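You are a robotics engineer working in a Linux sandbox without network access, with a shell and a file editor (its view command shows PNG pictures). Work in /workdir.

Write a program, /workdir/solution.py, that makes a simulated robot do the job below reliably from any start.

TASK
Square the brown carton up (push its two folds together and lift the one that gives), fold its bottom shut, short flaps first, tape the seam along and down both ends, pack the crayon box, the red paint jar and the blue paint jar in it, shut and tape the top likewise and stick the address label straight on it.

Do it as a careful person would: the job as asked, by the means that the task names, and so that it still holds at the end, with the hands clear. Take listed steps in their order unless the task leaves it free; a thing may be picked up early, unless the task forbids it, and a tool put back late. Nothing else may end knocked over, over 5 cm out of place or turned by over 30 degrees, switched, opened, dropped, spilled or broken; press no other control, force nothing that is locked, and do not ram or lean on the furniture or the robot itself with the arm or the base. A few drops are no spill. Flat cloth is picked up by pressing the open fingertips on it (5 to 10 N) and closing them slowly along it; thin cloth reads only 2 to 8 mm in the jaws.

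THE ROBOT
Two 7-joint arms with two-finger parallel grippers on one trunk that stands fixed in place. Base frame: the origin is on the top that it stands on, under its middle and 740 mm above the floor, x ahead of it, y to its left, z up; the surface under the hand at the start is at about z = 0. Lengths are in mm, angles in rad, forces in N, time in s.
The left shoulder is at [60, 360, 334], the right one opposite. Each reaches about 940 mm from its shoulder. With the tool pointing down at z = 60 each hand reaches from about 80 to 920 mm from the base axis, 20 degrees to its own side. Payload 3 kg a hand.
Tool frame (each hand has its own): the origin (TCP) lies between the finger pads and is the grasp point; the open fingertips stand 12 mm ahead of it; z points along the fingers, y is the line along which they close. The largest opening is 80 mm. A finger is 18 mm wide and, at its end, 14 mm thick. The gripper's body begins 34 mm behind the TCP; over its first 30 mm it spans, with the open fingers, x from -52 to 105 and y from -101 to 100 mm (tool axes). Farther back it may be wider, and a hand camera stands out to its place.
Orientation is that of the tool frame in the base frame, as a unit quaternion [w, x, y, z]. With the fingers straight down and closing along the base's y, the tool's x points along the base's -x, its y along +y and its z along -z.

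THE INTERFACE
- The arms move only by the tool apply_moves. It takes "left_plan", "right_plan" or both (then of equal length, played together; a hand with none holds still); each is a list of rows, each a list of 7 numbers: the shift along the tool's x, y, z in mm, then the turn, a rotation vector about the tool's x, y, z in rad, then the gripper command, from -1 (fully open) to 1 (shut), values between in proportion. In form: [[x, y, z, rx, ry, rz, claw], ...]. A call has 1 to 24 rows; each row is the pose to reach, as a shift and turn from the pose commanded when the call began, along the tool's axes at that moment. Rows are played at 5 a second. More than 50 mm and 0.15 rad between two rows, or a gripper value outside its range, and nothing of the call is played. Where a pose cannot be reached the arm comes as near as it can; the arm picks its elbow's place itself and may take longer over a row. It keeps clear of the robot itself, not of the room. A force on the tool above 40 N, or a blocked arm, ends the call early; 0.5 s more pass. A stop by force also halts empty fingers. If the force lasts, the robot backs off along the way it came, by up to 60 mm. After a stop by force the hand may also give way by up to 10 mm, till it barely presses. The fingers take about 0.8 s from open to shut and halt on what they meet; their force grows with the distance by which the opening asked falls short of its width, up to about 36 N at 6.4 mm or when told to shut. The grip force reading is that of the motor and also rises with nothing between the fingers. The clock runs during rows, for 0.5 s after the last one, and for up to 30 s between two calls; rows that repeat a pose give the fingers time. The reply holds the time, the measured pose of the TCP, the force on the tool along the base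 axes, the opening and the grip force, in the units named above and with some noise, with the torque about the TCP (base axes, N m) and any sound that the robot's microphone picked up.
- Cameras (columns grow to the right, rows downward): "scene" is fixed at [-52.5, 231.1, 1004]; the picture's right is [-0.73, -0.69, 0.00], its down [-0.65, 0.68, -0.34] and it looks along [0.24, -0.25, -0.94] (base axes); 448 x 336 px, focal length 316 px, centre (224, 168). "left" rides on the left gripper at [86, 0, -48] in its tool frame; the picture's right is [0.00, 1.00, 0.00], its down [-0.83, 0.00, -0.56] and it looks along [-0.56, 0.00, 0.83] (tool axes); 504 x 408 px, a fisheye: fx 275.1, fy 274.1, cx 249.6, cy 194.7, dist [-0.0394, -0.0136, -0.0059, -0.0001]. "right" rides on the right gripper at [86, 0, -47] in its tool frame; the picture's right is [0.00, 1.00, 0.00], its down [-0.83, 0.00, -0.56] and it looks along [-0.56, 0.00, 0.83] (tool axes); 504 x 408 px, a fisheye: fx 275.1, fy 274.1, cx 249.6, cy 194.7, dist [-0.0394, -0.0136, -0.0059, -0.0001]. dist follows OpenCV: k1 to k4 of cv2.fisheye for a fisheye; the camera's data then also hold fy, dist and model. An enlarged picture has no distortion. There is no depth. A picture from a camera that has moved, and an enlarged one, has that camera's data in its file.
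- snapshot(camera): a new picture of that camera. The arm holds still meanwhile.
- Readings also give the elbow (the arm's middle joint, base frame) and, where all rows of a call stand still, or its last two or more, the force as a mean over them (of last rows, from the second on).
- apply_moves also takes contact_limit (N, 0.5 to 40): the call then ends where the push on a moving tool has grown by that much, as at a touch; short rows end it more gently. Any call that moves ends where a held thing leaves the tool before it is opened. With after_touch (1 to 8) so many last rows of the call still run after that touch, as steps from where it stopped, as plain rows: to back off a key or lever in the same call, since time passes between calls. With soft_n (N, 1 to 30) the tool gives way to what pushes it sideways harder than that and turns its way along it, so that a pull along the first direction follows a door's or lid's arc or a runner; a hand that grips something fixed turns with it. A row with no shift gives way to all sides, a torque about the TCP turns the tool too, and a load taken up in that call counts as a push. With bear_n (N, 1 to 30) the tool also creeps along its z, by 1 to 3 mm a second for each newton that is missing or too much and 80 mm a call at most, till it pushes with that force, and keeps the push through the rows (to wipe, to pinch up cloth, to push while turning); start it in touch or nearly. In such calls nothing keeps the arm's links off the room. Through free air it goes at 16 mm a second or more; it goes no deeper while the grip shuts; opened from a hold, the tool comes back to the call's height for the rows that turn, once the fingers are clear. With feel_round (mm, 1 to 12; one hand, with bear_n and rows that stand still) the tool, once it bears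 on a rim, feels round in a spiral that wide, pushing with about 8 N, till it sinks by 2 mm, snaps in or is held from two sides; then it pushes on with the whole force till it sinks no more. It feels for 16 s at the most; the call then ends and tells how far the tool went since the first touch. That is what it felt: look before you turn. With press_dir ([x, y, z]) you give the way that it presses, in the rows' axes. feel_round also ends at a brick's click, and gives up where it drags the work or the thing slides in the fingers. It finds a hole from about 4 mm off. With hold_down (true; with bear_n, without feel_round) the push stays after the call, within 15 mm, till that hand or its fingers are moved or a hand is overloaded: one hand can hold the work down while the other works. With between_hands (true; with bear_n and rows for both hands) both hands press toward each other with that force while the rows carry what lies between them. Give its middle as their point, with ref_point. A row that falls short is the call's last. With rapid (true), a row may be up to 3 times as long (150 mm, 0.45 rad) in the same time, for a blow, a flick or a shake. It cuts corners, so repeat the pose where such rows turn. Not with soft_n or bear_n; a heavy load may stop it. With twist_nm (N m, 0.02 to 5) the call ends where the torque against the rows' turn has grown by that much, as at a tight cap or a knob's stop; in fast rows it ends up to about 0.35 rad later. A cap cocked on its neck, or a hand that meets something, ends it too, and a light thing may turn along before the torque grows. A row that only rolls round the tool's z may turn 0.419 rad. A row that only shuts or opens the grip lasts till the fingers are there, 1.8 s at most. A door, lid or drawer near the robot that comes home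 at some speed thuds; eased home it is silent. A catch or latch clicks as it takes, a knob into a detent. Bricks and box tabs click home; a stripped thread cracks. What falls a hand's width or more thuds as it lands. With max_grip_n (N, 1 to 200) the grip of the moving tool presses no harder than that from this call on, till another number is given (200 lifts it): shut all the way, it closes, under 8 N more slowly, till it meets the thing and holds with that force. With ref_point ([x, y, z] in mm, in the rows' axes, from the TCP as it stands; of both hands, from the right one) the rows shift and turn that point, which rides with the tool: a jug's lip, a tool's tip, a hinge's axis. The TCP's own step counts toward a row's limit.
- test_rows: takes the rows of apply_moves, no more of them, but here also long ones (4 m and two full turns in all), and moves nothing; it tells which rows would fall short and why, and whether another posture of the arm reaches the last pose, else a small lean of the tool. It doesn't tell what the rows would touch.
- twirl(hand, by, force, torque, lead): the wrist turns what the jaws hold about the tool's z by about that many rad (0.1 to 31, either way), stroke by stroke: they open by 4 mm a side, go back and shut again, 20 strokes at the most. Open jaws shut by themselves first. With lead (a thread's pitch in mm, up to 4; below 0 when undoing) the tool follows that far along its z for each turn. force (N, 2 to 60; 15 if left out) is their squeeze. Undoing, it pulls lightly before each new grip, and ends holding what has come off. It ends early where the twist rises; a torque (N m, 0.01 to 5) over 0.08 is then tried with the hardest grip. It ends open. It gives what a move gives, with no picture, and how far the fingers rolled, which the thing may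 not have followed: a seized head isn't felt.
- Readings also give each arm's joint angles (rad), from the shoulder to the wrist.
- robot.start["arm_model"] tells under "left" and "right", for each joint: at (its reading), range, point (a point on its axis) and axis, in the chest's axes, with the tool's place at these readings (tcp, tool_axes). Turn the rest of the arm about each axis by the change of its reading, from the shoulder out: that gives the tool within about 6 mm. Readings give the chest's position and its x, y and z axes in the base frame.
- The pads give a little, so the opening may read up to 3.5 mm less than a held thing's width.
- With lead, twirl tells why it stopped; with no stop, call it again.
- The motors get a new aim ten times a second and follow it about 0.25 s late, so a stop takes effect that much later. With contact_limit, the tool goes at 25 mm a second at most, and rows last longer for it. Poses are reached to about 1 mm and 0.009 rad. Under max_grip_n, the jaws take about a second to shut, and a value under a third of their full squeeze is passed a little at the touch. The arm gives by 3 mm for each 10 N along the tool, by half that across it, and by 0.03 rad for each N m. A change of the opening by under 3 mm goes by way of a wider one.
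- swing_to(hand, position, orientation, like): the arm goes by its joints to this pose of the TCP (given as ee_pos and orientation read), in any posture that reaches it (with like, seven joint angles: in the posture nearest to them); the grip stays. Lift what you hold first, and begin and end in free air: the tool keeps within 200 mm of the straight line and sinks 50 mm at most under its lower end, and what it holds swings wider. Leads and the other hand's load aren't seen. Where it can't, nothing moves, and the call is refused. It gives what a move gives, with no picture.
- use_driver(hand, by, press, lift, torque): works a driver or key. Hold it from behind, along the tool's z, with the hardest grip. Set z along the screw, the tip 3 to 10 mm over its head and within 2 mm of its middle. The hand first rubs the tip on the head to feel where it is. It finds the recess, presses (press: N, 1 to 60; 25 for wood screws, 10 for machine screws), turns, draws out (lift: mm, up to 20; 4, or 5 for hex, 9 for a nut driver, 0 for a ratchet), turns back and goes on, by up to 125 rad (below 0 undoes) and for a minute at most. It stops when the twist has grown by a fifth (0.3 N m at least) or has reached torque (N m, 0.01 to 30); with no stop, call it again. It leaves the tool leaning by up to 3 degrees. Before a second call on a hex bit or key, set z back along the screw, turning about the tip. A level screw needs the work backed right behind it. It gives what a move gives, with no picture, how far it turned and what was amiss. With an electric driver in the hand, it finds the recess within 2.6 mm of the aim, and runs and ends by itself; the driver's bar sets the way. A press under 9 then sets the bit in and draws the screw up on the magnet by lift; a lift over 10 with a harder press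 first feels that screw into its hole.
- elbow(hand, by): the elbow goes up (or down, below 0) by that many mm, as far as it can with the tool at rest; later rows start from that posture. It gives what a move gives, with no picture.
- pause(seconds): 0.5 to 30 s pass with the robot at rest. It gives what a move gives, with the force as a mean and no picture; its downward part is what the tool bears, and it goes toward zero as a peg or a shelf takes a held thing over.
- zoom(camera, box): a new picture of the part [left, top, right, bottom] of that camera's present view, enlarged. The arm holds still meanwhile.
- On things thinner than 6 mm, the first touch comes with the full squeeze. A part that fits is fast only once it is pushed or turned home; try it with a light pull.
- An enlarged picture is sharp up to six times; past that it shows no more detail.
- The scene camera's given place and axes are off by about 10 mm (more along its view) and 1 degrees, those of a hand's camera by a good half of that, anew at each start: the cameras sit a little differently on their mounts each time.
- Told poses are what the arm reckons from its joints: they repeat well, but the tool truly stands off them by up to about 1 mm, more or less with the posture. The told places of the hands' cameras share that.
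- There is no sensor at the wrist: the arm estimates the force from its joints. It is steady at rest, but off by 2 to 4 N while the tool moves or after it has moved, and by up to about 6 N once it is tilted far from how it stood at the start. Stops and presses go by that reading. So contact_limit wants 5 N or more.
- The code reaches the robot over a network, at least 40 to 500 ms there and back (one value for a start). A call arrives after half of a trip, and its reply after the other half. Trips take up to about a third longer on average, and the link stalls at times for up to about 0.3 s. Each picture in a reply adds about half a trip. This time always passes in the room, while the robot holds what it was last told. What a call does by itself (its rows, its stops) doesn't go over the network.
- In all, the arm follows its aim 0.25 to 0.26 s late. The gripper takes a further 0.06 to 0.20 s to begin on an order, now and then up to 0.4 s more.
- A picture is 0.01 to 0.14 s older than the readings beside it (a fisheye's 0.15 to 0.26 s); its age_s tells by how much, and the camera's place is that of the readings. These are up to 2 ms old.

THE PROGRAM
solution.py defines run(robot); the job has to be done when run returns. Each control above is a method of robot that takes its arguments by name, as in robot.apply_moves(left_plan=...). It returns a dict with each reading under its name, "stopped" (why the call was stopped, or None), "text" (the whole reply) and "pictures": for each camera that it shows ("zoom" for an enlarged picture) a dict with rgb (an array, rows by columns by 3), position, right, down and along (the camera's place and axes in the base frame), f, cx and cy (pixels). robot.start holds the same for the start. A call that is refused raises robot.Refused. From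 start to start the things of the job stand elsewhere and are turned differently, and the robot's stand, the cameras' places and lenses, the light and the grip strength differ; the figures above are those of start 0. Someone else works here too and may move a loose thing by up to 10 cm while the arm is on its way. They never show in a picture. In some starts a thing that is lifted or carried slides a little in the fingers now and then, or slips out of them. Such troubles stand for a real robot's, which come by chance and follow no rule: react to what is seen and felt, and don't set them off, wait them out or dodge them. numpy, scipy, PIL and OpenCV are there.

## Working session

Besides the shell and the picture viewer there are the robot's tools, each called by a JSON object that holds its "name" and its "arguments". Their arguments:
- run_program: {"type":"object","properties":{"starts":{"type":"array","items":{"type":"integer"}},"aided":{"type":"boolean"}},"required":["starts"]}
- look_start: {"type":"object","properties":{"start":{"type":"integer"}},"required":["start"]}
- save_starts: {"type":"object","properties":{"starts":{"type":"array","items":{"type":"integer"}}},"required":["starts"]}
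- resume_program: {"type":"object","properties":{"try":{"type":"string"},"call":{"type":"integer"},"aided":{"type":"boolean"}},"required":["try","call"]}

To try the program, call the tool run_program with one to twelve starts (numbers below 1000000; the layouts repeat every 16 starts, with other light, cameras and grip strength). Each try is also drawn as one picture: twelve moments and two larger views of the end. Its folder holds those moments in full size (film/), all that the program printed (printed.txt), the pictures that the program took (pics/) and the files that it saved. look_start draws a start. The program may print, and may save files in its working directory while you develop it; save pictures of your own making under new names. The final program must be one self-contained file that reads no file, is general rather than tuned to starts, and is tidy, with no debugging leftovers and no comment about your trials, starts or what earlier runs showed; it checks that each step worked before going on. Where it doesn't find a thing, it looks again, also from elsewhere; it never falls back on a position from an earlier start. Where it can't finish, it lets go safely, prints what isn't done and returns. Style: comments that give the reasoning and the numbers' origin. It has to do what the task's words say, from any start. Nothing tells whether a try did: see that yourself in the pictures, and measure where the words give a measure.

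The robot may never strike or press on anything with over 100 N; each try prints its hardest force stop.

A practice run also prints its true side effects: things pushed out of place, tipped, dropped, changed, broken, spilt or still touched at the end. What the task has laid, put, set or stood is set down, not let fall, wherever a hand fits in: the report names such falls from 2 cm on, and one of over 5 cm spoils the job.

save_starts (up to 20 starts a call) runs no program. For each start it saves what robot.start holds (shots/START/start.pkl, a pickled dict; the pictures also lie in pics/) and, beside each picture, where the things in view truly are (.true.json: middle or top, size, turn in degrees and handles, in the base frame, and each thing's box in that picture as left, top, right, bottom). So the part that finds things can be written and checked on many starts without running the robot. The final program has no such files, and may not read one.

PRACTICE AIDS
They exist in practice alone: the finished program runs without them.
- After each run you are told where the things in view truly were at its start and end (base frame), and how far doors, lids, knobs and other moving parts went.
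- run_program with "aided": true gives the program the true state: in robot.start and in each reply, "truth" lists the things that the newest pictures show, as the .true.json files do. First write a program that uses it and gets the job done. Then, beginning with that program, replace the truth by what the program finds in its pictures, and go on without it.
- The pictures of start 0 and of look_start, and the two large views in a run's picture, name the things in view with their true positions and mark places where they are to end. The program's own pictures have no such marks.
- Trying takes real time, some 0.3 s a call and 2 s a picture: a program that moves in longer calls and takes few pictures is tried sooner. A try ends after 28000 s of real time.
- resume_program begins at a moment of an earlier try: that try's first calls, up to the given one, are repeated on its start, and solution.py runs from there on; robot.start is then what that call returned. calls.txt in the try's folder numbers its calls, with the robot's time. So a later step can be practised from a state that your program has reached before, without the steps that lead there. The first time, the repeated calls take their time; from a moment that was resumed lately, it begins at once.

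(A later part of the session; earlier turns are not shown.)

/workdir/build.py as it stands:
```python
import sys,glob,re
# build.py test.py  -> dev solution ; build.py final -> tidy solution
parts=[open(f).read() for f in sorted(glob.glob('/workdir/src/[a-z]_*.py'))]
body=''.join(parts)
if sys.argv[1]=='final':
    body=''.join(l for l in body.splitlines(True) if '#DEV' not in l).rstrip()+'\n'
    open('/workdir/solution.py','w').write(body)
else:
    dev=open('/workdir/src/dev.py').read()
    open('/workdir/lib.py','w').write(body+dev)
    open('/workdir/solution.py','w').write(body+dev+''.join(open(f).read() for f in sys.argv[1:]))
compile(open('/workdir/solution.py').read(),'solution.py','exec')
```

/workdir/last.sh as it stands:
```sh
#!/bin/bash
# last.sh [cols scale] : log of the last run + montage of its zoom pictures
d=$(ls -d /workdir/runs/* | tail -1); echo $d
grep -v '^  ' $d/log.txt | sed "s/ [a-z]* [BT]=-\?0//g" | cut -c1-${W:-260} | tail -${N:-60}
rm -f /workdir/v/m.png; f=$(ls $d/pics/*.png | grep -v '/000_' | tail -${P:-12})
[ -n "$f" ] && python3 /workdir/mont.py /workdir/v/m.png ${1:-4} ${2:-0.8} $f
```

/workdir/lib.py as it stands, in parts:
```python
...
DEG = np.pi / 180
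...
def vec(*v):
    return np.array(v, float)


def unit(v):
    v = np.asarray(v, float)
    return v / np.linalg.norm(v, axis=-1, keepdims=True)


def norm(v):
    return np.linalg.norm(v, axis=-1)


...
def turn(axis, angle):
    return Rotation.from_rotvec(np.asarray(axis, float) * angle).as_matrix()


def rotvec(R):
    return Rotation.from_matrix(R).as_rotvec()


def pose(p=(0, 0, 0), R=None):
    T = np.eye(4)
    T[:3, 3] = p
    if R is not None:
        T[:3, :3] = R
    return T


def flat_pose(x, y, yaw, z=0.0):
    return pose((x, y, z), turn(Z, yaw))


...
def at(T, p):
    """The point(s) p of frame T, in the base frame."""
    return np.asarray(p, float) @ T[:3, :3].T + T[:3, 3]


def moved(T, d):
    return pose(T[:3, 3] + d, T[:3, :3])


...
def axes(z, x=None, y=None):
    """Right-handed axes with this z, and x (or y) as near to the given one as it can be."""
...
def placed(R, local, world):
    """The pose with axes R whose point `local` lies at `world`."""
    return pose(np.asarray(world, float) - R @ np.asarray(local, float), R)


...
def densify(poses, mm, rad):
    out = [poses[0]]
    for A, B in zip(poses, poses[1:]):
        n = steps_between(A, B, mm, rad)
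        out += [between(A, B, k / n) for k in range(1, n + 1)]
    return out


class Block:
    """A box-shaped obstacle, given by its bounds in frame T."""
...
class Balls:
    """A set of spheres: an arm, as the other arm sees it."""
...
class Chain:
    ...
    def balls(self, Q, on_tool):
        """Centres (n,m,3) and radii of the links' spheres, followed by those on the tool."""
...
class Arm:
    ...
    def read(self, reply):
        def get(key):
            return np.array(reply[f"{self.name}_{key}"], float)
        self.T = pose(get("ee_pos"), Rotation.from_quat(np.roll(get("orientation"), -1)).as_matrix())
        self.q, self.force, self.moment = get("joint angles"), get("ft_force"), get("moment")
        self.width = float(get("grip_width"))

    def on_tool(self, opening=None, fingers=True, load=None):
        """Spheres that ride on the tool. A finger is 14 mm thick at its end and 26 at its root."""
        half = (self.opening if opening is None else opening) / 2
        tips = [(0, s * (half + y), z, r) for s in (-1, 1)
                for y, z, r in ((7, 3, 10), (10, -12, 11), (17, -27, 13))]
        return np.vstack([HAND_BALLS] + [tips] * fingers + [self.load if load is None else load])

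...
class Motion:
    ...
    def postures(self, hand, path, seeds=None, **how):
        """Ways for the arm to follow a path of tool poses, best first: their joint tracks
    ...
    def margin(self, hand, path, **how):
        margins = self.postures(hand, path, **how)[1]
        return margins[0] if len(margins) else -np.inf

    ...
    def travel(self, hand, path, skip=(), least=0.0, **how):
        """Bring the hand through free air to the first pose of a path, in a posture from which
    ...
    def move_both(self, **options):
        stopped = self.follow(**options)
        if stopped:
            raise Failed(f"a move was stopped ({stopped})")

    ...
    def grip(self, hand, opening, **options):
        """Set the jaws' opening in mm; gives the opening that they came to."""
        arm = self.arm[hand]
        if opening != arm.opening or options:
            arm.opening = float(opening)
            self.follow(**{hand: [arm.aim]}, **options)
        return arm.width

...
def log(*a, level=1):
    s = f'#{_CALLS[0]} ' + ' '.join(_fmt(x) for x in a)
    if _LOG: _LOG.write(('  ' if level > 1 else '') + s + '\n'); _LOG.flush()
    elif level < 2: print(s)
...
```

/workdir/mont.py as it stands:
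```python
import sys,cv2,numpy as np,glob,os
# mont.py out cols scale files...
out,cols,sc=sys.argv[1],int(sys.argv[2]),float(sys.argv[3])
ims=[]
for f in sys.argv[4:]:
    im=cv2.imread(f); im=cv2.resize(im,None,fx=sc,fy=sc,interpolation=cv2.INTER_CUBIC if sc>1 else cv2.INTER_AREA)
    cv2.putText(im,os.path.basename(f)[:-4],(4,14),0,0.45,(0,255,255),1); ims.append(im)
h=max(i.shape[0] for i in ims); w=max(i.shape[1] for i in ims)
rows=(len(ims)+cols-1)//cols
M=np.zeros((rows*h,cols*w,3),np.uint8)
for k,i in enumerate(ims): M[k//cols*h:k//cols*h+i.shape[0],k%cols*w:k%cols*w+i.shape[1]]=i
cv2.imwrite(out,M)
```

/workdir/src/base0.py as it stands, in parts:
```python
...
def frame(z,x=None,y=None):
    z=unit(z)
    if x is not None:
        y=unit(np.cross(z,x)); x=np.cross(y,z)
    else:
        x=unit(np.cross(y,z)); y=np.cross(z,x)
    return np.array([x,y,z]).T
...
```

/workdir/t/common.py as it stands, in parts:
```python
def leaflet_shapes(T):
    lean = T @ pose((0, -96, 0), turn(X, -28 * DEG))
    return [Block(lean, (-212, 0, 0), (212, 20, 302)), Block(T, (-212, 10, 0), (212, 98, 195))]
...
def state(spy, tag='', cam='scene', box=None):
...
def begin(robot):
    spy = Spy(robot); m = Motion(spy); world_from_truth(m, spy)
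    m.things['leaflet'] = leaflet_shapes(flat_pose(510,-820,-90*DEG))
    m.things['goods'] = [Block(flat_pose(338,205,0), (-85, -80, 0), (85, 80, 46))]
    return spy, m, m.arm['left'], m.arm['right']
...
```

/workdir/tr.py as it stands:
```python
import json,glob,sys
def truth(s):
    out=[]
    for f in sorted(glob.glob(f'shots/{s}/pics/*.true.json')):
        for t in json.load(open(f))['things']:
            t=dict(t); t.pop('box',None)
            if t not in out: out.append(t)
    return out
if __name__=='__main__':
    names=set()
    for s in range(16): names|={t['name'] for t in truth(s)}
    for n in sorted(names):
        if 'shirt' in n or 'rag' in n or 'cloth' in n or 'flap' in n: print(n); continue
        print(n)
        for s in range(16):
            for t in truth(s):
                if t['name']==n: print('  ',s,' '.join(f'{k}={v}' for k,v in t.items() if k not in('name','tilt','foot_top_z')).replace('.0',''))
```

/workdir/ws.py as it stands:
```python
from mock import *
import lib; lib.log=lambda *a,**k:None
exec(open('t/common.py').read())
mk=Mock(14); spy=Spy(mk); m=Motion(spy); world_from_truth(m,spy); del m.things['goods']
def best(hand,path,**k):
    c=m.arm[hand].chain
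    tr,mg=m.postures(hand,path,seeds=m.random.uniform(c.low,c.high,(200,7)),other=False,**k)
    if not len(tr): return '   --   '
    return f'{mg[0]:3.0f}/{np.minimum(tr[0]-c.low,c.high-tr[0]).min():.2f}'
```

View /workdir/v/m.png

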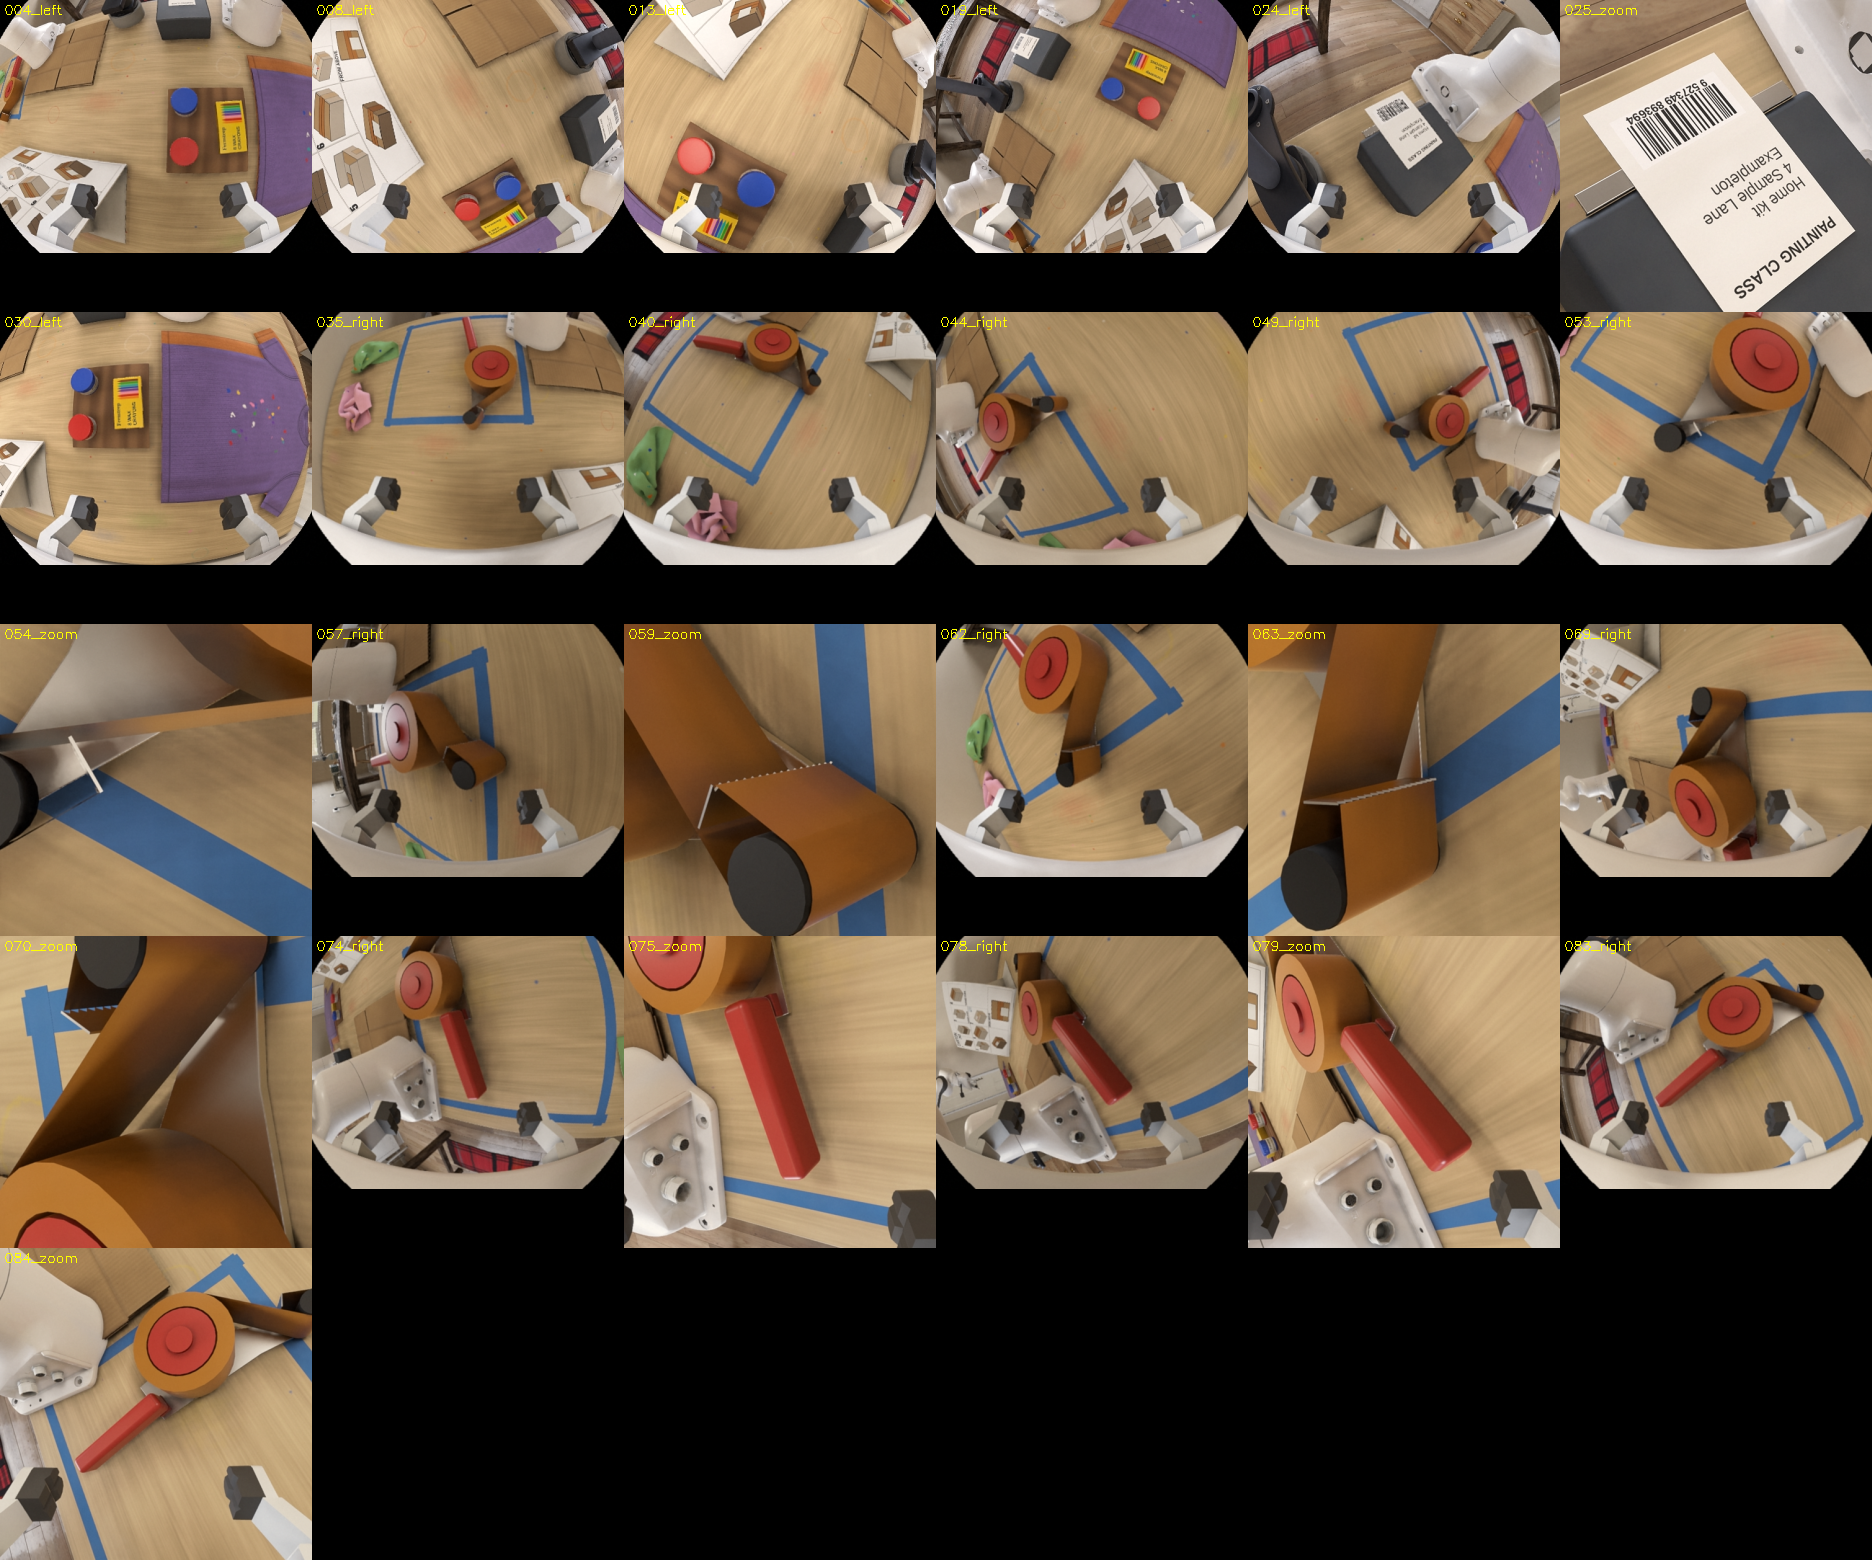

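```bash
cd /workdir && cat > src/d_view.py <<'E'
# ------------------------------------------------------------------ pictures

class View:
    """A picture with its camera. `fix` is the camera's true pose in its told frame."""

    def __init__(self, picture, fix=np.eye(4)):
        self.rgb = np.asarray(picture["rgb"], np.uint8)
        told_axes = np.array([picture["right"], picture["down"], picture["along"]], float).T
        self.told = pose(picture["position"], Rotation.from_matrix(told_axes).as_matrix())
        self.T = self.told @ fix
        self.f = vec(picture["f"], picture.get("fy", picture["f"]))
        self.centre = vec(picture["cx"], picture["cy"]) - 0.5     # pixel n spans n to n + 1
        self.dist = picture["dist"] if picture.get("model") == "fisheye" else None

    def bend(self, angle):
        return angle * np.polyval([*self.dist[::-1], 1], angle ** 2)

    def pixel(self, p):
        """Where points show; those behind the camera or outside the lens come out far off."""
        c = (np.asarray(p, float) - self.T[:3, 3]) @ self.T[:3, :3]
        out = norm(c[..., :2]) + 1e-9
        angle = np.arctan2(out, c[..., 2])
        radius = np.tan(angle) if self.dist is None else self.bend(angle)
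        return c[..., :2] * (np.where(angle < 1.05, radius, 99) / out)[..., None] * self.f + self.centre

    def own_ray(self, uv):
        n = (np.asarray(uv, float) - self.centre) / self.f
        if self.dist is not None:
            angles = np.linspace(0, 1.3, 400)
            radius = norm(n)[..., None] + 1e-9
            n = n * np.tan(np.interp(radius, self.bend(angles), angles)) / radius
        return unit(np.concatenate([n, np.ones_like(n[..., :1])], -1))

    def ray(self, uv):
        return self.own_ray(uv) @ self.T[:3, :3].T

    def on_level(self, uv, z):
        rays = self.ray(uv)
        return self.T[:3, 3] + rays * (z - self.T[2, 3]) / rays[..., 2:]

    def sees(self, p):
        uv = self.pixel(p)
        return ((uv > 2) & (uv < vec(*self.rgb.shape[1::-1]) - 3)).all(-1)

    def colour(self, p, image=None):
        """The picture's values at a grid (rows, columns, 3) of points."""
        image = self.rgb if image is None else image
        return cv2.remap(image.astype(np.float32), self.pixel(p).astype(np.float32), None, cv2.INTER_LINEAR)


def grid(T, xs, ys):
    """Points of frame T's x-y plane, as (len(ys), len(xs), 3)."""
    x, y = np.meshgrid(xs, ys)
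    return at(T, np.stack([x, y, 0 * x], -1))


def table_matches(a, b, points, shown_a, shown_b):
    """Marks on the table that two views share, as rays in each camera's own frame. Both views
    are redrawn as seen from above, where they differ by a small shift only."""
    def detail(view):
        grey = np.log(view.colour(points).mean(-1) + 10)
        return cv2.GaussianBlur(grey, (0, 0), 1.0) - cv2.GaussianBlur(grey, (0, 0), 6)

    half, reach = 11, 24        # a patch's half width, and the largest shift looked for, in cells
    one, two = detail(a), detail(b)
    both = cv2.erode((shown_a & shown_b).astype(np.uint8), np.ones((35, 35)))
    inner = np.zeros_like(both)
    inner[half + reach:-half - reach, half + reach:-half - reach] = 1
    corners = cv2.goodFeaturesToTrack(one, 400, 1e-4, 10, mask=both * inner, blockSize=9)
    along, across = points[0, 1] - points[0, 0], points[1, 0] - points[0, 0]
    pairs = []
    for u, v in [] if corners is None else corners.reshape(-1, 2).astype(int):
        def around(image, r):
            return image[v - r:v + r + 1, u - r:u + r + 1]
        score = cv2.matchTemplate(around(two, half + reach), around(one, half), cv2.TM_CCOEFF_NORMED)
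        j, i = np.unravel_index(score.argmax(), score.shape)
        if not (3 <= min(i, j) and max(i, j) <= 2 * reach - 3):
            continue
        rival = score.copy()
        rival[j - 3:j + 4, i - 3:i + 4] = 0
        if score[j, i] > max(0.75, rival.max() + 0.06):
            s = score[j - 1:j + 2, i - 1:i + 2]
            slope = vec(s[1, 2] - s[1, 0], s[2, 1] - s[0, 1]) / 2
            mixed = (s[2, 2] + s[0, 0] - s[0, 2] - s[2, 0]) / 4
            curve = [[s[1, 2] + s[1, 0] - 2 * s[1, 1], mixed], [mixed, s[2, 1] + s[0, 1] - 2 * s[1, 1]]]
            du, dv = vec(i, j) - reach - np.clip(np.linalg.pinv(curve) @ slope, -1, 1)
            pairs.append((points[v, u], points[v, u] + du * along + dv * across))
    pairs = np.reshape(pairs, (-1, 2, 3))
    return a.own_ray(a.pixel(pairs[:, 0])), b.own_ray(b.pixel(pairs[:, 1]))


def mount_error(matches):
    """How a hand camera truly sits, from marks that must lie at one place in all its views.
    A mark's height only shifts it along the line between the two cameras, so that part of the
    mismatch is weighed apart: marks on the table give both parts, others just one."""
    def mismatch(x):
        fix, parts = pose(x[:3], turn(x[3:], DEG)), []
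        for a, b, *rays in matches:
            places, slopes = [], []
            for view, own in zip((a, b), rays):
                T = view.told @ fix
                ray = own @ T[:3, :3].T
                slopes.append(ray[:, :2] / ray[:, 2:])
                places.append(T[:2, 3] - T[2, 3] * slopes[-1])
            d, way = places[0] - places[1], unit(slopes[0] - slopes[1])
            parts += [d[:, 0] * way[:, 1] - d[:, 1] * way[:, 0], (d * way).sum(1)]
        return np.concatenate(parts)

    x = np.zeros(6)
    spread = vec(5, 5, 5, 0.6, 0.6, 0.6)        # the stated size of the error, mm and degrees
    for scale in (6, 3, 1.5, 0.8, 0.5, 0.5, 0.5):
        weight = 1 / scale / (1 + (mismatch(x) / scale) ** 2)
        x = least_squares(lambda y: np.r_[weight * mismatch(y), y / spread], x).x
    return pose(x[:3], turn(x[3:], DEG)), int((np.abs(mismatch(x)) < 0.7).sum())


E
python3 build.py t/common.py t/e8.py; cat > /tmp/a.py <<'E'
from lib import *
import json,glob,time
def load(f,fix=np.eye(4)):
    d=json.load(open(f[:-4]+'.json')); d['rgb']=cv2.imread(f)[:,:,::-1]; return View(d,fix)
for hand,c in (('left',(320,120)),('right',(300,-580))):
    fs=sorted(glob.glob(f'runs/021_start14/pics/*_{hand}.png'))[1:]
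    V=[load(f) for f in fs]
    P=grid(pose((*c,0)),np.arange(-300,300,1.),np.arange(-300,300,1.))
    sh=[v.sees(P)&(v.pixel(P)[...,1]<(290 if hand=='left' else 260)) for v in V]
    M={(i,j):(V[i],V[j],*table_matches(V[i],V[j],P,sh[i],sh[j])) for i in range(len(V)) for j in range(i)}
    print({k:len(v[2]) for k,v in M.items() if k[0]<4})
    for S in ((0,1,2),(0,1,3),(1,2,3),(0,2,3),(0,1,2,3),range(len(V)),range(3,len(V))):
        F,n=mount_error([v for (i,j),v in M.items() if i in S and j in S])
        print(hand,S,F[:3,3],rotvec(F[:3,:3])/DEG,n)
        if len(S)==len(V): np.save(f'v/fix14_{hand}.npy',F)
print(open('runs/021_start14/pics/025_zoom.json').read(), open('runs/021_start14/pics/024_left.json').read())
E
python3 - < /tmp/a.py | tr -d '\n' | sed 's/  */ /g; s/left /\nleft /g; s/right /\nright /g'
```

```text
{(1, 0): 51, (2, 0): 67, (2, 1): 58, (3, 0): 137, (3, 1): 52, (3, 2): 72}
left (0, 1, 2) [-2.91 -5.87 5.01] [ 0.28 0.07 -0.37] 257
left (0, 1, 3) [-2.87 -4.07 4.62] [ 0.53 0.16 -0.14] 338
left (1, 2, 3) [-3.19 -5.28 6.4 ] [ 0.31 0.17 -0.64] 268
left (0, 2, 3) [-2.7 -4.37 3.27] [0.49 0.08 0.03] 382
left (0, 1, 2, 3) [-3.07 -4.77 4.39] [ 0.43 0.15 -0.14] 607
left range(0, 6) [-2.41 -4.68 3.01] [ 0.45 0.04 -0.17] 941
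left range(3, 6) [-1.87 -3.18 4.54] [ 0.6 -0.02 -0.07] 86{(1, 0): 53, (2, 0): 43, (2, 1): 51, (3, 0): 52, (3, 1): 82, (3, 2): 51}
right (0, 1, 2) [ 6.08 3.68 -7.72] [-0.3 -0.03 0.59] 191
right (0, 1, 3) [ 7.42 4.68 -12.53] [-0.34 -0.13 0.37] 214
right (1, 2, 3) [ 6.78 3.41 -6.52] [-0.34 -0.11 0.64] 208
right (0, 2, 3) [ 5.53 4. -4.38] [-0.23 0.04 0.92] 154
right (0, 1, 2, 3) [ 6.61 3.39 -7.36] [-0.36 -0.09 0.69] 382
right range(0, 11) [ 5.59 2.92 -7.07] [-0.4 0.04 0.4 ] 1205
right range(3, 11) [ 4.98 2.37 -7.26] [-0.51 0.13 0.23] 356{"position": [60.0, 60.2, 259.7], "right": [0.5928, 0.7473, 0.3002], "down": [0.7855, -0.4543, -0.4202], "along": [-0.1777, 0.4849, -0.8563], "f": 937.5, "cx": 250.1, "cy": 250.6, "age_s": 0.214} {"position": [60.0, 60.2, 259.8], "right": [0.5928, 0.7473, 0.3002], "down": [0.7855, -0.4543, -0.4202], "along": [-0.1776, 0.4849, -0.8563], "f": 275.1, "cx": 249.6, "cy": 194.7, "fy": 274.1, "dist": [-0.0394, -0.0136, -0.0059, -0.0001], "model": "fisheye", "age_s": 0.215}
```

```bash
cd /workdir && cat > vw.py <<'E'
from lib import *
import json,glob,time
def load(f,fix=np.eye(4)):
    d=json.load(open(f[:-4]+'.json')); d['rgb']=cv2.imread(f)[:,:,::-1]; return View(d,fix)
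def ortho(v,T,x0,x1,y0,y1,s,step=10):
    xs=np.arange(x0,x1,1/s); ys=np.arange(y1,y0,-1/s)
    im=v.colour(grid(T,xs,ys)).clip(0,255).astype(np.uint8)[:,:,::-1].copy(); o=im.copy()
    if step:
        for x in range(int(np.ceil(x0/step))*step,int(x1),step):
            u=int(round((x-x0)*s)); cv2.line(o,(u,0),(u,9999),(0,255,0),1)
        for y in range(int(np.ceil(y0/step))*step,int(y1),step):
            u=int(round((y1-y)*s)); cv2.line(o,(0,u),(9999,u),(0,255,0),1)
        im=cv2.addWeighted(im,.75,o,.25,0)
        for x in range(int(np.ceil(x0/step))*step,int(x1),step): cv2.putText(im,str(x),(int((x-x0)*s)+1,10),0,.35,(255,255,255))
        for y in range(int(np.ceil(y0/step))*step,int(y1),step): cv2.putText(im,str(y),(0,int((y1-y)*s)-1),0,.35,(255,255,255))
    return im
def sheet(ims,cols,f='v/m.png'):
    h=max(i.shape[0] for i in ims); w=max(i.shape[1] for i in ims); rows=-(-len(ims)//cols)
    o=np.zeros((rows*h,cols*w,3),np.uint8)
    for k,i in enumerate(ims): o[k//cols*h:k//cols*h+i.shape[0],k%cols*w:k%cols*w+i.shape[1]]=i if i.ndim==3 else i[...,None]
    cv2.imwrite(f,o)
E
python3 - <<'E'
from vw import *
F=np.load('v/fix14_right.npy'); d='runs/021_start14/pics/'
G=lambda z:flat_pose(170,-515,10*DEG,z)
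a=ortho(load(d+'054_zoom.png',F),G(54),80,170,-75,5,6)
b=ortho(load(d+'063_zoom.png',F),G(54),80,170,-75,5,6)
b2=ortho(load(d+'059_zoom.png',F),G(54),80,170,-75,5,6)
c=ortho(load(d+'084_zoom.png',F),G(54),-165,105,-80,80,3,20)
e=ortho(load(d+'084_zoom.png',F),G(44),-165,105,-80,80,3,20)
f=ortho(load(d+'075_zoom.png',F),G(44),-165,105,-80,80,3,20)
g=ortho(load(d+'053_right.png',F),G(54),-105,165,-80,80,3,20)
cv2.imwrite('v/m.png',np.vstack([np.hstack([a,b,b2]),np.hstack([c,g]),np.hstack([e,f])]))
E
```

```text
(no output)
```

View /workdir/v/m.png

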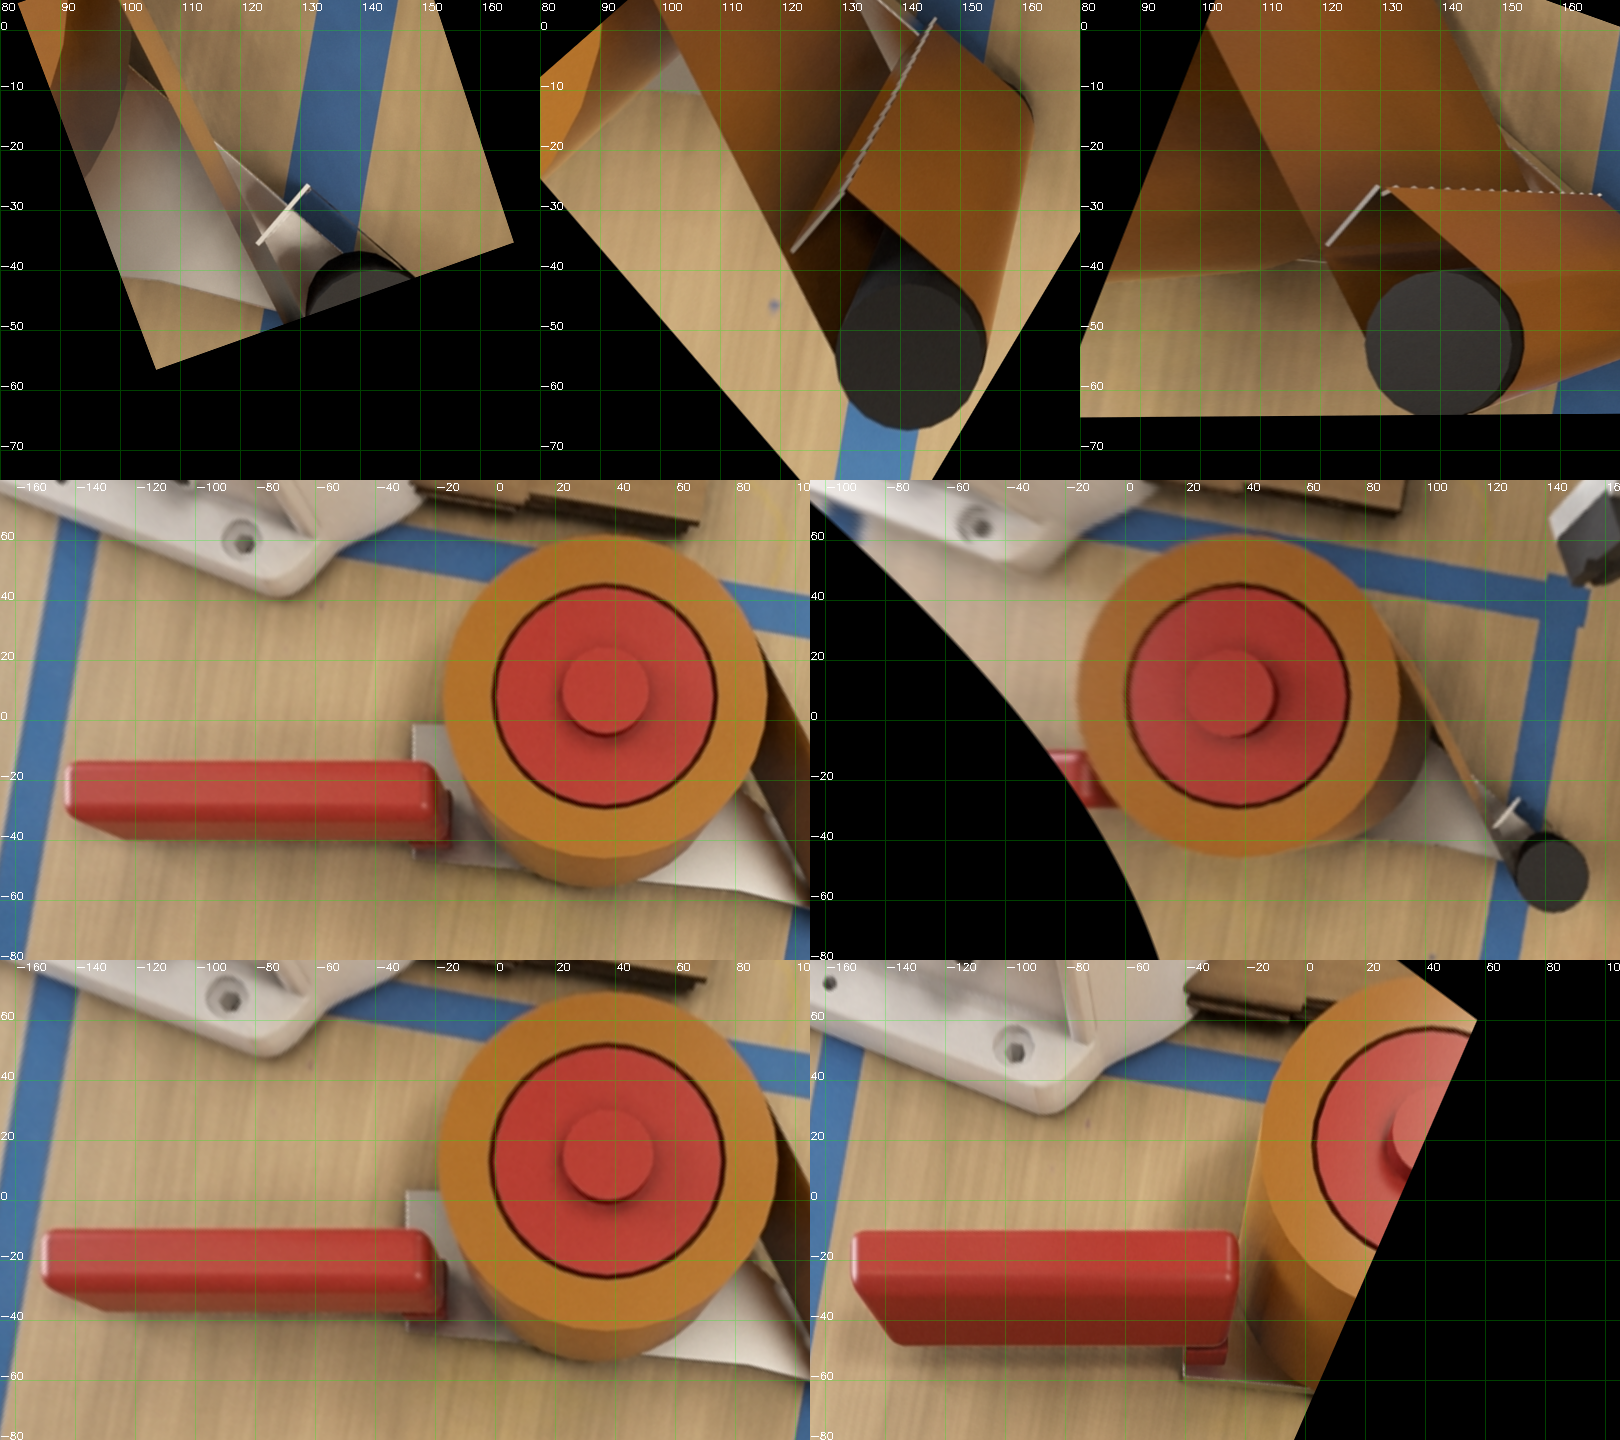

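```bash
cd /workdir
cat > /tmp/a.py <<'E'
from ws import *
m.things['leaflet'] = leaflet_shapes(flat_pose(510,-820,-90*DEG))
def grasp(side,tilt,x=-40): return pose((x,-19,32), turn(Y,-tilt*DEG)@axes(-Z,x=X*side))
print('pick')
for G in (flat_pose(170,-515,10*DEG),flat_pose(165,-545,16*DEG),flat_pose(185,-550,20*DEG)):
  for side in (1,-1):
    print(side,[ (t,best('right',[moved(G@grasp(side,t),Z*90),G@grasp(side,t)],skip=('gun',),opening=40,fingers=False)) for t in (-30,-15,0,15,30,45)])
def gunpose(C,s,z,pitch):
    # C: frame with x = motion direction, origin top centre
    h=vec(np.cos(pitch*DEG),0,np.sin(pitch*DEG))
    return C@placed(axes(Y,x=-h),(141.5,-50.5,28),(s,0,z))
def path(C): return [gunpose(C,*a) for a in ((-150,-50,135),(-116,-50,135),(-116,12,120),(-80,12,90),(60,12,70),(116,12,35),(116,-60,30),(116,-60,60))]
for xy in ((400,-135),(480,-135),(560,-135),(480,-250),(560,-250)):
  for head in (60,90,120,150,180,270):
    out=[]
    for side,t in ((1,-20),(1,0),(-1,0),(-1,30)):
        out.append(' '.join(best('right',[T@grasp(side,t) for T in path(flat_pose(*xy,head*DEG,z))],skip=('gun',)) for z in (171,100)))
    print(xy,head,' | '.join(out))
E
python3 - < /tmp/a.py
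```

```text
pick
1 [(-30, '   --   '), (-15, '  8/0.08'), (0, '   --   '), (15, ' 14/0.14'), (30, '  8/0.08'), (45, '  2/0.02')]
-1 [(-30, '   --   '), (-15, '   --   '), (0, '   --   '), (15, ' 14/0.14'), (30, '  9/0.09'), (45, '-13/0.00')]
1 [(-30, '  0/0.00'), (-15, '  8/0.08'), (0, '   --   '), (15, ' 10/0.10'), (30, '  4/0.04'), (45, '  6/0.06')]
-1 [(-30, '  0/0.00'), (-15, '   --   '), (0, '   --   '), (15, ' 11/0.11'), (30, '  3/0.03'), (45, '-13/0.00')]
1 [(-30, '  2/0.02'), (-15, '  7/0.07'), (0, ' 10/0.10'), (15, '  9/0.09'), (30, '  0/0.00'), (45, '  9/0.09')]
-1 [(-30, '  3/0.03'), (-15, '  0/0.00'), (0, '   --   '), (15, '  9/0.09'), (30, '  0/0.00'), (45, '-13/0.02')]
(400, -135) 60    --       --    |    --       --    |    --       --    |    --       --   
(400, -135) 90    --       --    |    --       --    |    --       --    |    --       --   
(400, -135) 120    --    -33/0.00 |    --       --    |    --       --    |   9/0.09  -6/0.00
(400, -135) 150    --       --    |    --       --    |    --       --    | -34/0.01    --   
(400, -135) 180    --       --    |    --       --    |    --       --    |    --       --   
(400, -135) 270  31/0.37  29/0.29 |  25/0.35    --    |  25/0.29    --    |    --       --   
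(480, -135) 60    --       --    |    --       --    |    --       --    |    --       --   
(480, -135) 90    --       --    |    --       --    |    --       --    |  19/0.19  10/0.10
(480, -135) 120    --    -34/0.12 |    --       --    |    --       --    |   7/0.07 -56/0.01
(480, -135) 150    --    -57/0.00 |    --       --    |    --       --    | -98/0.10 -98/0.00
(480, -135) 180    --       --    |    --       --    |    --       --    |    --       --   
(480, -135) 270    --       --    |    --       --    |    --       --    |    --       --   
(560, -135) 60    --       --    |    --       --    |    --    -20/0.08 |    --       --   
(560, -135) 90    --       --    |    --       --    |    --       --    |  24/0.24   3/0.03
(560, -135) 120    --    -66/0.09 |    --       --    |    --       --    | -41/0.18 -45/0.02
(560, -135) 150    --    -105/0.05 |    --       --    | -110/0.03 -110/0.12 | -127/0.02    --   
(560, -135) 180 -137/0.12 -137/0.10 |    --       --    |    --       --    |    --       --   
(560, -135) 270    --       --    |    --       --    |    --       --    |    --       --   
(480, -250) 60    --       --    |    --       --    |    --       --    |    --       --   
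(480, -250) 90    --    -66/0.02 |    --       --    |    --       --    |  16/0.16  11/0.14
(480, -250) 120    --    -30/0.00 |    --       --    |    --       --    | -41/0.20 -50/0.13
(480, -250) 150    --       --    |    --       --    |    --       --    |    --       --   
(480, -250) 180    --    -110/0.03 |    --       --    |    --    -112/0.03 |    --       --   
(480, -250) 270 -49/0.00 -49/0.02 | -55/0.26    --    | -55/0.36    --    |    --       --   
(560, -250) 60    --       --    |    --       --    |    --       --    |    --       --   
(560, -250) 90 -33/0.03 -32/0.12 |    --       --    |    --       --    | -18/0.31 -27/0.29
(560, -250) 120    --    -33/0.00 |    --       --    |    --       --    | -40/0.00 -57/0.09
(560, -250) 150    --       --    |    --       --    |    --    -110/0.00 |    --       --   
(560, -250) 180 -137/0.19 -137/0.16 |    --       --    |    --       --    |    --       --   
(560, -250) 270    --       --    |    --       --    |    --       --    |    --       --   
```

```bash
cd /workdir && cat > /tmp/a.py <<'E'
from ws import *
import sys
m.things['leaflet'] = leaflet_shapes(flat_pose(510,-820,-90*DEG)); del m.things['gun']
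def grasp(side,tilt,x=-45): return pose((x,-19,30), turn(Y,-tilt*DEG)@axes(-Z,x=X*side))
def gunpose(C,s,z,pitch):
    h=vec(np.cos(pitch*DEG),0,np.sin(pitch*DEG))
    return C@placed(axes(Y,x=-h),(141.5,-50.5,28),(s,0,z))
P1=((-140,-50,115),(-116,-50,115),(-116,12,105),(-80,12,90),(10,12,90)); P2=((10,12,55),(116,12,45),(116,-60,35),(116,-60,60))
def swept(tr):
    P,r=m.arm['right'].chain.balls(tr[::2],m.arm['right'].on_tool(opening=18)); return Balls(P.reshape(-1,3),np.tile(r,len(P)))
def ev(C,g):
    p1=[gunpose(C,*a)@g for a in P1]; p2=[gunpose(C,*a)@g for a in P2]
    tr,mg=m.postures('right',p1+p2,other=False,opening=18)
    if not len(tr) or mg[0]<12: return None
    n1=len(densify(p1,30,.15)); n2=len(densify(p2,30,.15)); out=[mg[0]]
    for part,s,tilts in ((tr[0][:n1],85,(15,35)),(tr[0][-n2:],-85,(0,-20))):
        ob=swept(part); b=-99
        for t in tilts:
            for side in (1,-1):
                T=C@placed(turn(Y,t*DEG)@axes(-Z,x=X*side),(0,0,14),(s,0,0))
                b=max(b,m.margin('left',[T],other=False,extra=[ob],opening=40))
        out.append(b)
    return np.round(out).astype(int)
for xy in eval(sys.argv[1]):
  for head in (60,90,120,150,180,210,240,270,300):
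    for side,t in ((1,15),(-1,15),(-1,30),(1,50),(-1,50)):
        a=ev(flat_pose(*xy,head*DEG,171),grasp(side,t))
        if a is None or a.min()<-15: continue
        b=ev(flat_pose(*xy,head*DEG,104),grasp(side,t))
        if b is not None and b.min()>-15: print(xy,head,side,t,a,b,flush=True)
E
cp /tmp/a.py s1.py; (OMP_NUM_THREADS=1 python3 s1.py "((380,-50),(380,-135),(460,-50),(460,-135))" > /tmp/o1 & OMP_NUM_THREADS=1 python3 s1.py "((540,-50),(540,-135),(460,-250),(540,-250))" > /tmp/o2; wait); cat /tmp/o1 /tmp/o2
```

```text
(380, -50) 120 -1 30 [21 42 42] [19 35 49]
(380, -50) 120 1 50 [26 44 40] [24 37 39]
(380, -50) 120 -1 50 [27 42 41] [24 40 30]
(380, -135) 270 1 50 [43  3 64] [23 -2 64]
(380, -135) 270 -1 50 [59  1 64] [25 -3 64]
(460, -50) 120 -1 30 [46 53 29] [36 36 33]
(460, -50) 120 1 50 [45 52 27] [43 38 28]
(460, -50) 120 -1 50 [45 52 21] [46 40 17]
(460, -135) 120 -1 30 [26 63 28] [20 40 20]
(460, -135) 120 1 50 [26 51 24] [32 31 23]
(460, -135) 120 -1 50 [33 65  1] [32 72 14]
(540, -50) 120 -1 30 [20 65  6] [20 37 -5]
(540, -50) 120 1 50 [18 65 12] [18 47 12]
(540, -135) 120 1 50 [ 18  48 -10] [ 18  69 -10]
```

```bash
cd /workdir && python3 - <<'E'
from tr import truth
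for s in range(16):
    t={x['name']:x for x in truth(s)}
    print(s,*[f"{k[:9]} {t[k]['centre'][0]:.0f},{t[k]['centre'][1]:.0f},{t[k]['yaw']:.0f};" for k in ('goods board','carton leaflet','address label','red tape gun','purple painting shirt') if k in t and 'yaw' in t[k]], t['brown carton inside']['top'][:2] if 'brown carton inside' in t else '', t.get('brown carton inside',{}).get('yaw'))
E
```

```text
0 goods boa 392,188,-43; carton le 514,-173,-93; address l 39,128,-76; [73.0, -164.0] -107.0
1 carton le 526,-138,-97; address l 8,148,-77; red tape  165,-541,13;  None
2 goods boa 283,171,-114; carton le 516,-170,-86; address l 6,157,-106; [123.0, -125.0] -106.0
3 goods boa 377,194,168; carton le 497,-146,-82; address l 8,129,-68; [111.0, -147.0] -61.0
4 goods boa 322,214,176; carton le 510,-165,-90; address l 22,165,-90; [68.0, -165.0] -90.0
5 goods boa 262,95,-40; carton le 510,-165,-90; address l 22,165,-90; red tape  170,-515,10; [68.0, -165.0] -90.0
6 goods boa 280,192,100; carton le 510,-165,-90; address l 22,165,-90; [68.0, -165.0] -90.0
7 goods boa 335,184,18; carton le 492,-173,-92; address l 27,177,-113; [81.0, -87.0] -88.0
8 goods boa 221,111,85; carton le 510,-165,-90; address l 22,165,-90; red tape  170,-515,10; [68.0, -165.0] -90.0
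9 carton le 512,-188,-96; address l 22,148,-81; [31.0, -180.0] -87.0
10 carton le 514,-176,-97; address l 7,149,-105; red tape  172,-545,16; [50.0, -184.0] -86.0
11 goods boa 369,184,9; carton le 506,-164,-82; address l -2,175,-91; [119.0, -104.0] -89.0
12 goods boa 310,25,1; carton le 510,-165,-90; address l 22,165,-90; red tape  170,-515,10; [68.0, -165.0] -90.0
13 goods boa 306,135,178; carton le 499,-191,-95; address l 41,169,-84; [85.0, -130.0] -95.0
14 goods boa 338,205,-179; carton le 510,-165,-90; address l 22,165,-90; [68.0, -165.0] -90.0
15 goods boa 223,68,92; carton le 510,-165,-90; address l 22,165,-90; red tape  170,-515,10;  None
```

```bash
cd /workdir
cat >> t/common.py <<'E'
def roll_paths(c, a, n, dest, yaw, sign, z0=0, lean=45*DEG):
    """c contact middle, a long axis (to left), n left end wall normal; turn sign*90deg about a"""
    u0 = turn(a, -sign*45*DEG) @ Z
    out = {}
    for hand, s in (('left', 1), ('right', -1)):
        u = unit(u0 - n*(n@u0)); nn = s*n
        R = axes(-nn*np.cos(lean) - u*np.sin(lean), x=nn)
        out[hand] = lambda g, R=R, s=s: placed(R, (-9,0,12.4), c + s*a*(104+g))
    moves = []
    for f in np.linspace(0,1,7):
        p = c + f*(dest-c); p[2] = 152
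        moves.append(pose(p, turn(Z, yaw*f) @ turn(a, sign*f*90*DEG)) @ pose(-c))
    moves.append(moved(moves[-1], Z*(dest[2]-152)))
    return out, moves
def roll(m, spy, c, a, n, dest, yaw, sign):
    H, moves = roll_paths(c, a, n, dest, yaw, sign)
    L, R = m.arm['left'], m.arm['right']
    for h in H:
        m.grip(h, 60)
        m.travel(h, [H[h](40), H[h](0)] + [M@H[h](0) for M in moves] + [moves[-1]@H[h](30)], skip=('carton',))
    m.move_both(**{h: [H[h](8)] for h in H}); f0 = (L.force-R.force)@a
    m.move_both(**{h: [H[h](-4)] for h in H}, speed=25); log('squeeze', ((L.force-R.force)@a-f0)/2)
    m.move_both(**{h: [M@H[h](-4) for M in moves] for h in H}, speed=90, spin=0.5); log('squeeze', L.force-R.force)
    state(spy, 'rolled', box=box)
    m.move_both(**{h: [moves[-1]@H[h](g) for g in (4,40)] for h in H}, speed=50)
    state(spy, 'let go', box=box)
E
cat > t/e9.py <<'E'
def run(robot):
    spy,m,L,R=begin(robot)
    m.move_both(left=[moved(L.aim,vec(0,40,20))],right=[moved(R.aim,vec(0,-20,20))])
    G = flat_pose(477,-138,-91*DEG); th=76*DEG
    m.things['carton']=[Block(G,(-104,-119,0),(138,119,146))]
    c=at(G,(70*np.cos(th),0,4+70*np.sin(th))); a=-G[:3,0]; n=G[:3,:3]@vec(-np.sin(th),0,np.cos(th))
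    roll(m,spy,c,a,n,vec(460,-100,120),1*DEG,1)
E
python3 build.py t/common.py t/e9.py && python3 mock.py 14 | tail -20 | cut -c1-200; tail -1 runs/020_start14/calls.txt
```

```text
#7 travel right [472.2 -314.0 69.9] margins [3.16 3.16 3.16]
#18 squeeze 0.00
#20 squeeze [0.00 0.00 0.00]
#21 STATE rolled 
#23 STATE let go 
mock ok 31.299999999999997 s 23 calls
61 89.8 s zoom
```

{"name": "resume_program", "arguments": {"try": "020_start14", "call": 61, "aided": true}}

```text
start 14: the program ran to its end; ended at 121 s after 19 calls; force stops 0; side effects: none; picture: runs/022_start14/film.png
truly, at the start (base frame, mm): crayon box middle [337.0, 247.0, 17.0], turned -176.0 degrees; brown carton inside top [68.0, -165.0, 74.0], turned -90.0 degrees; paint jar middle [384.0, 161.0, 26.0], turned -179.0 degrees; paint jar middle [294.0, 159.0, 26.0], turned -179.0 degrees; address label middle [22.0, 165.0, 75.0], turned -90.0 degrees; carton leaflet middle [510.0, -165.0, 133.0], turned -90.0 degrees; goods board middle [338.0, 205.0, 3.0], turned -179.0 degrees; purple painting shirt middle [370.0, 541.0, 6.0], its own corners (two of the hem, then the upper outer ends) [[203.0, 310.0, 8.0], [536.0, 310.0, 3.0], [622.0, 655.0, 3.0], [118.0, 655.0, 8.0]], the middle of its top edge [370.0, 744.0, 6.0], 100% lying open; orange painting shirt middle [330.0, 541.0, 2.0], its own corners (two of the hem, then the upper outer ends) [[163.0, 310.0, 2.0], [497.0, 310.0, 2.0], [582.0, 656.0, 2.0], [78.0, 656.0, 3.0]], the middle of its top edge [330.0, 744.0, 2.0], 100% lying open
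truly, at the end (base frame, mm): brown carton middle [385.0, -82.0, 119.0], turned -87.0 degrees; crayon box middle [337.0, 247.0, 17.0], turned -176.0 degrees; brown carton inside top [457.0, -79.0, 161.0], turned -87.0 degrees; paint jar middle [294.0, 159.0, 26.0], turned -179.0 degrees; address label middle [22.0, 165.0, 75.0], turned -90.0 degrees; brown carton left wall middle [451.0, 3.0, 119.0], turned to 73.3 degrees (shut 90.0, open 0.0); brown carton right wall middle [459.0, -200.0, 119.0], turned to 73.3 degrees (shut 90.0, open 0.0); brown carton left bottom flap middle [451.0, 3.0, 199.0], turned to 0.0 degrees (shut 90.0, open 0.0); brown carton right bottom flap middle [459.0, -200.0, 199.0], turned to -0.0 degrees (shut 90.0, open 0.0); brown carton left top flap middle [451.0, 3.0, 39.0], turned to 0.3 degrees (shut 90.0, open 0.0); brown carton right top flap middle [459.0, -200.0, 39.0], turned to 0.0 degrees (shut 90.0, open 0.0); brown carton back wall middle [525.0, -116.0, 119.0], turned to 106.7 degrees (shut 90.0, open 0.0); brown carton back bottom flap middle [525.0, -116.0, 203.0], turned to 0.0 degrees (shut 90.0, open 0.0); brown carton back top flap middle [525.0, -116.0, 35.0], turned to 0.0 degrees (shut 90.0, open 0.0); brown carton front bottom flap middle [385.0, -82.0, 203.0], turned to 0.1 degrees (shut 90.0, open 0.0); brown carton front top flap middle [385.0, -82.0, 35.0], turned to 0.1 degrees (shut 90.0, open 0.0)
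truly, parts that move: brown carton left wall turns from 90 (shut) to 0 (open) degrees: 39.3 at the start, 39.3 to 135.1 on the way, 73.3 at the end; brown carton left top flap turns from 90 (shut) to 0 (open) degrees: 0.3 at the start, 0.3 to 0.3 on the way, 0.3 at the end; brown carton back wall turns from 90 (shut) to 0 (open) degrees: 140.7 at the start, 45 to 140.7 on the way, 106.7 at the end; brown carton left bottom flap turns from 90 (shut) to 0 (open) degrees: 0 at the start, 0 to 0 on the way, 0 at the end; brown carton right bottom flap turns from 90 (shut) to 0 (open) degrees: -0 at the start, -0 to -0 on the way, -0 at the end; brown carton back top flap turns from 90 (shut) to 0 (open) degrees: 0 at the start, 0 to 0 on the way, 0 at the end; brown carton back bottom flap turns from 90 (shut) to 0 (open) degrees: 0 at the start, 0 to 0 on the way, 0 at the end; brown carton front top flap turns from 90 (shut) to 0 (open) degrees: 0.1 at the start, 0.1 to 0.1 on the way, 0.1 at the end
```

```bash
cd /workdir && W=230 ./last.sh 4 .8
```

```text
/workdir/runs/022_start14
#8 travel right [472.2 -314.0 69.9] margins [3.16 3.16 3.16]
#14 squeeze 5.82
#16 squeeze [-0.50 8.40 -5.20]
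#17 STATE rolled back wall=107 brown carton [386.0, -82.0, 119.0] yaw -87.0 tilt 90; left wall=73 right wall=73
#19 STATE let go back wall=107 brown carton [385.0, -82.0, 119.0] yaw -87.0 tilt 90; left wall=73 right wall=73
```

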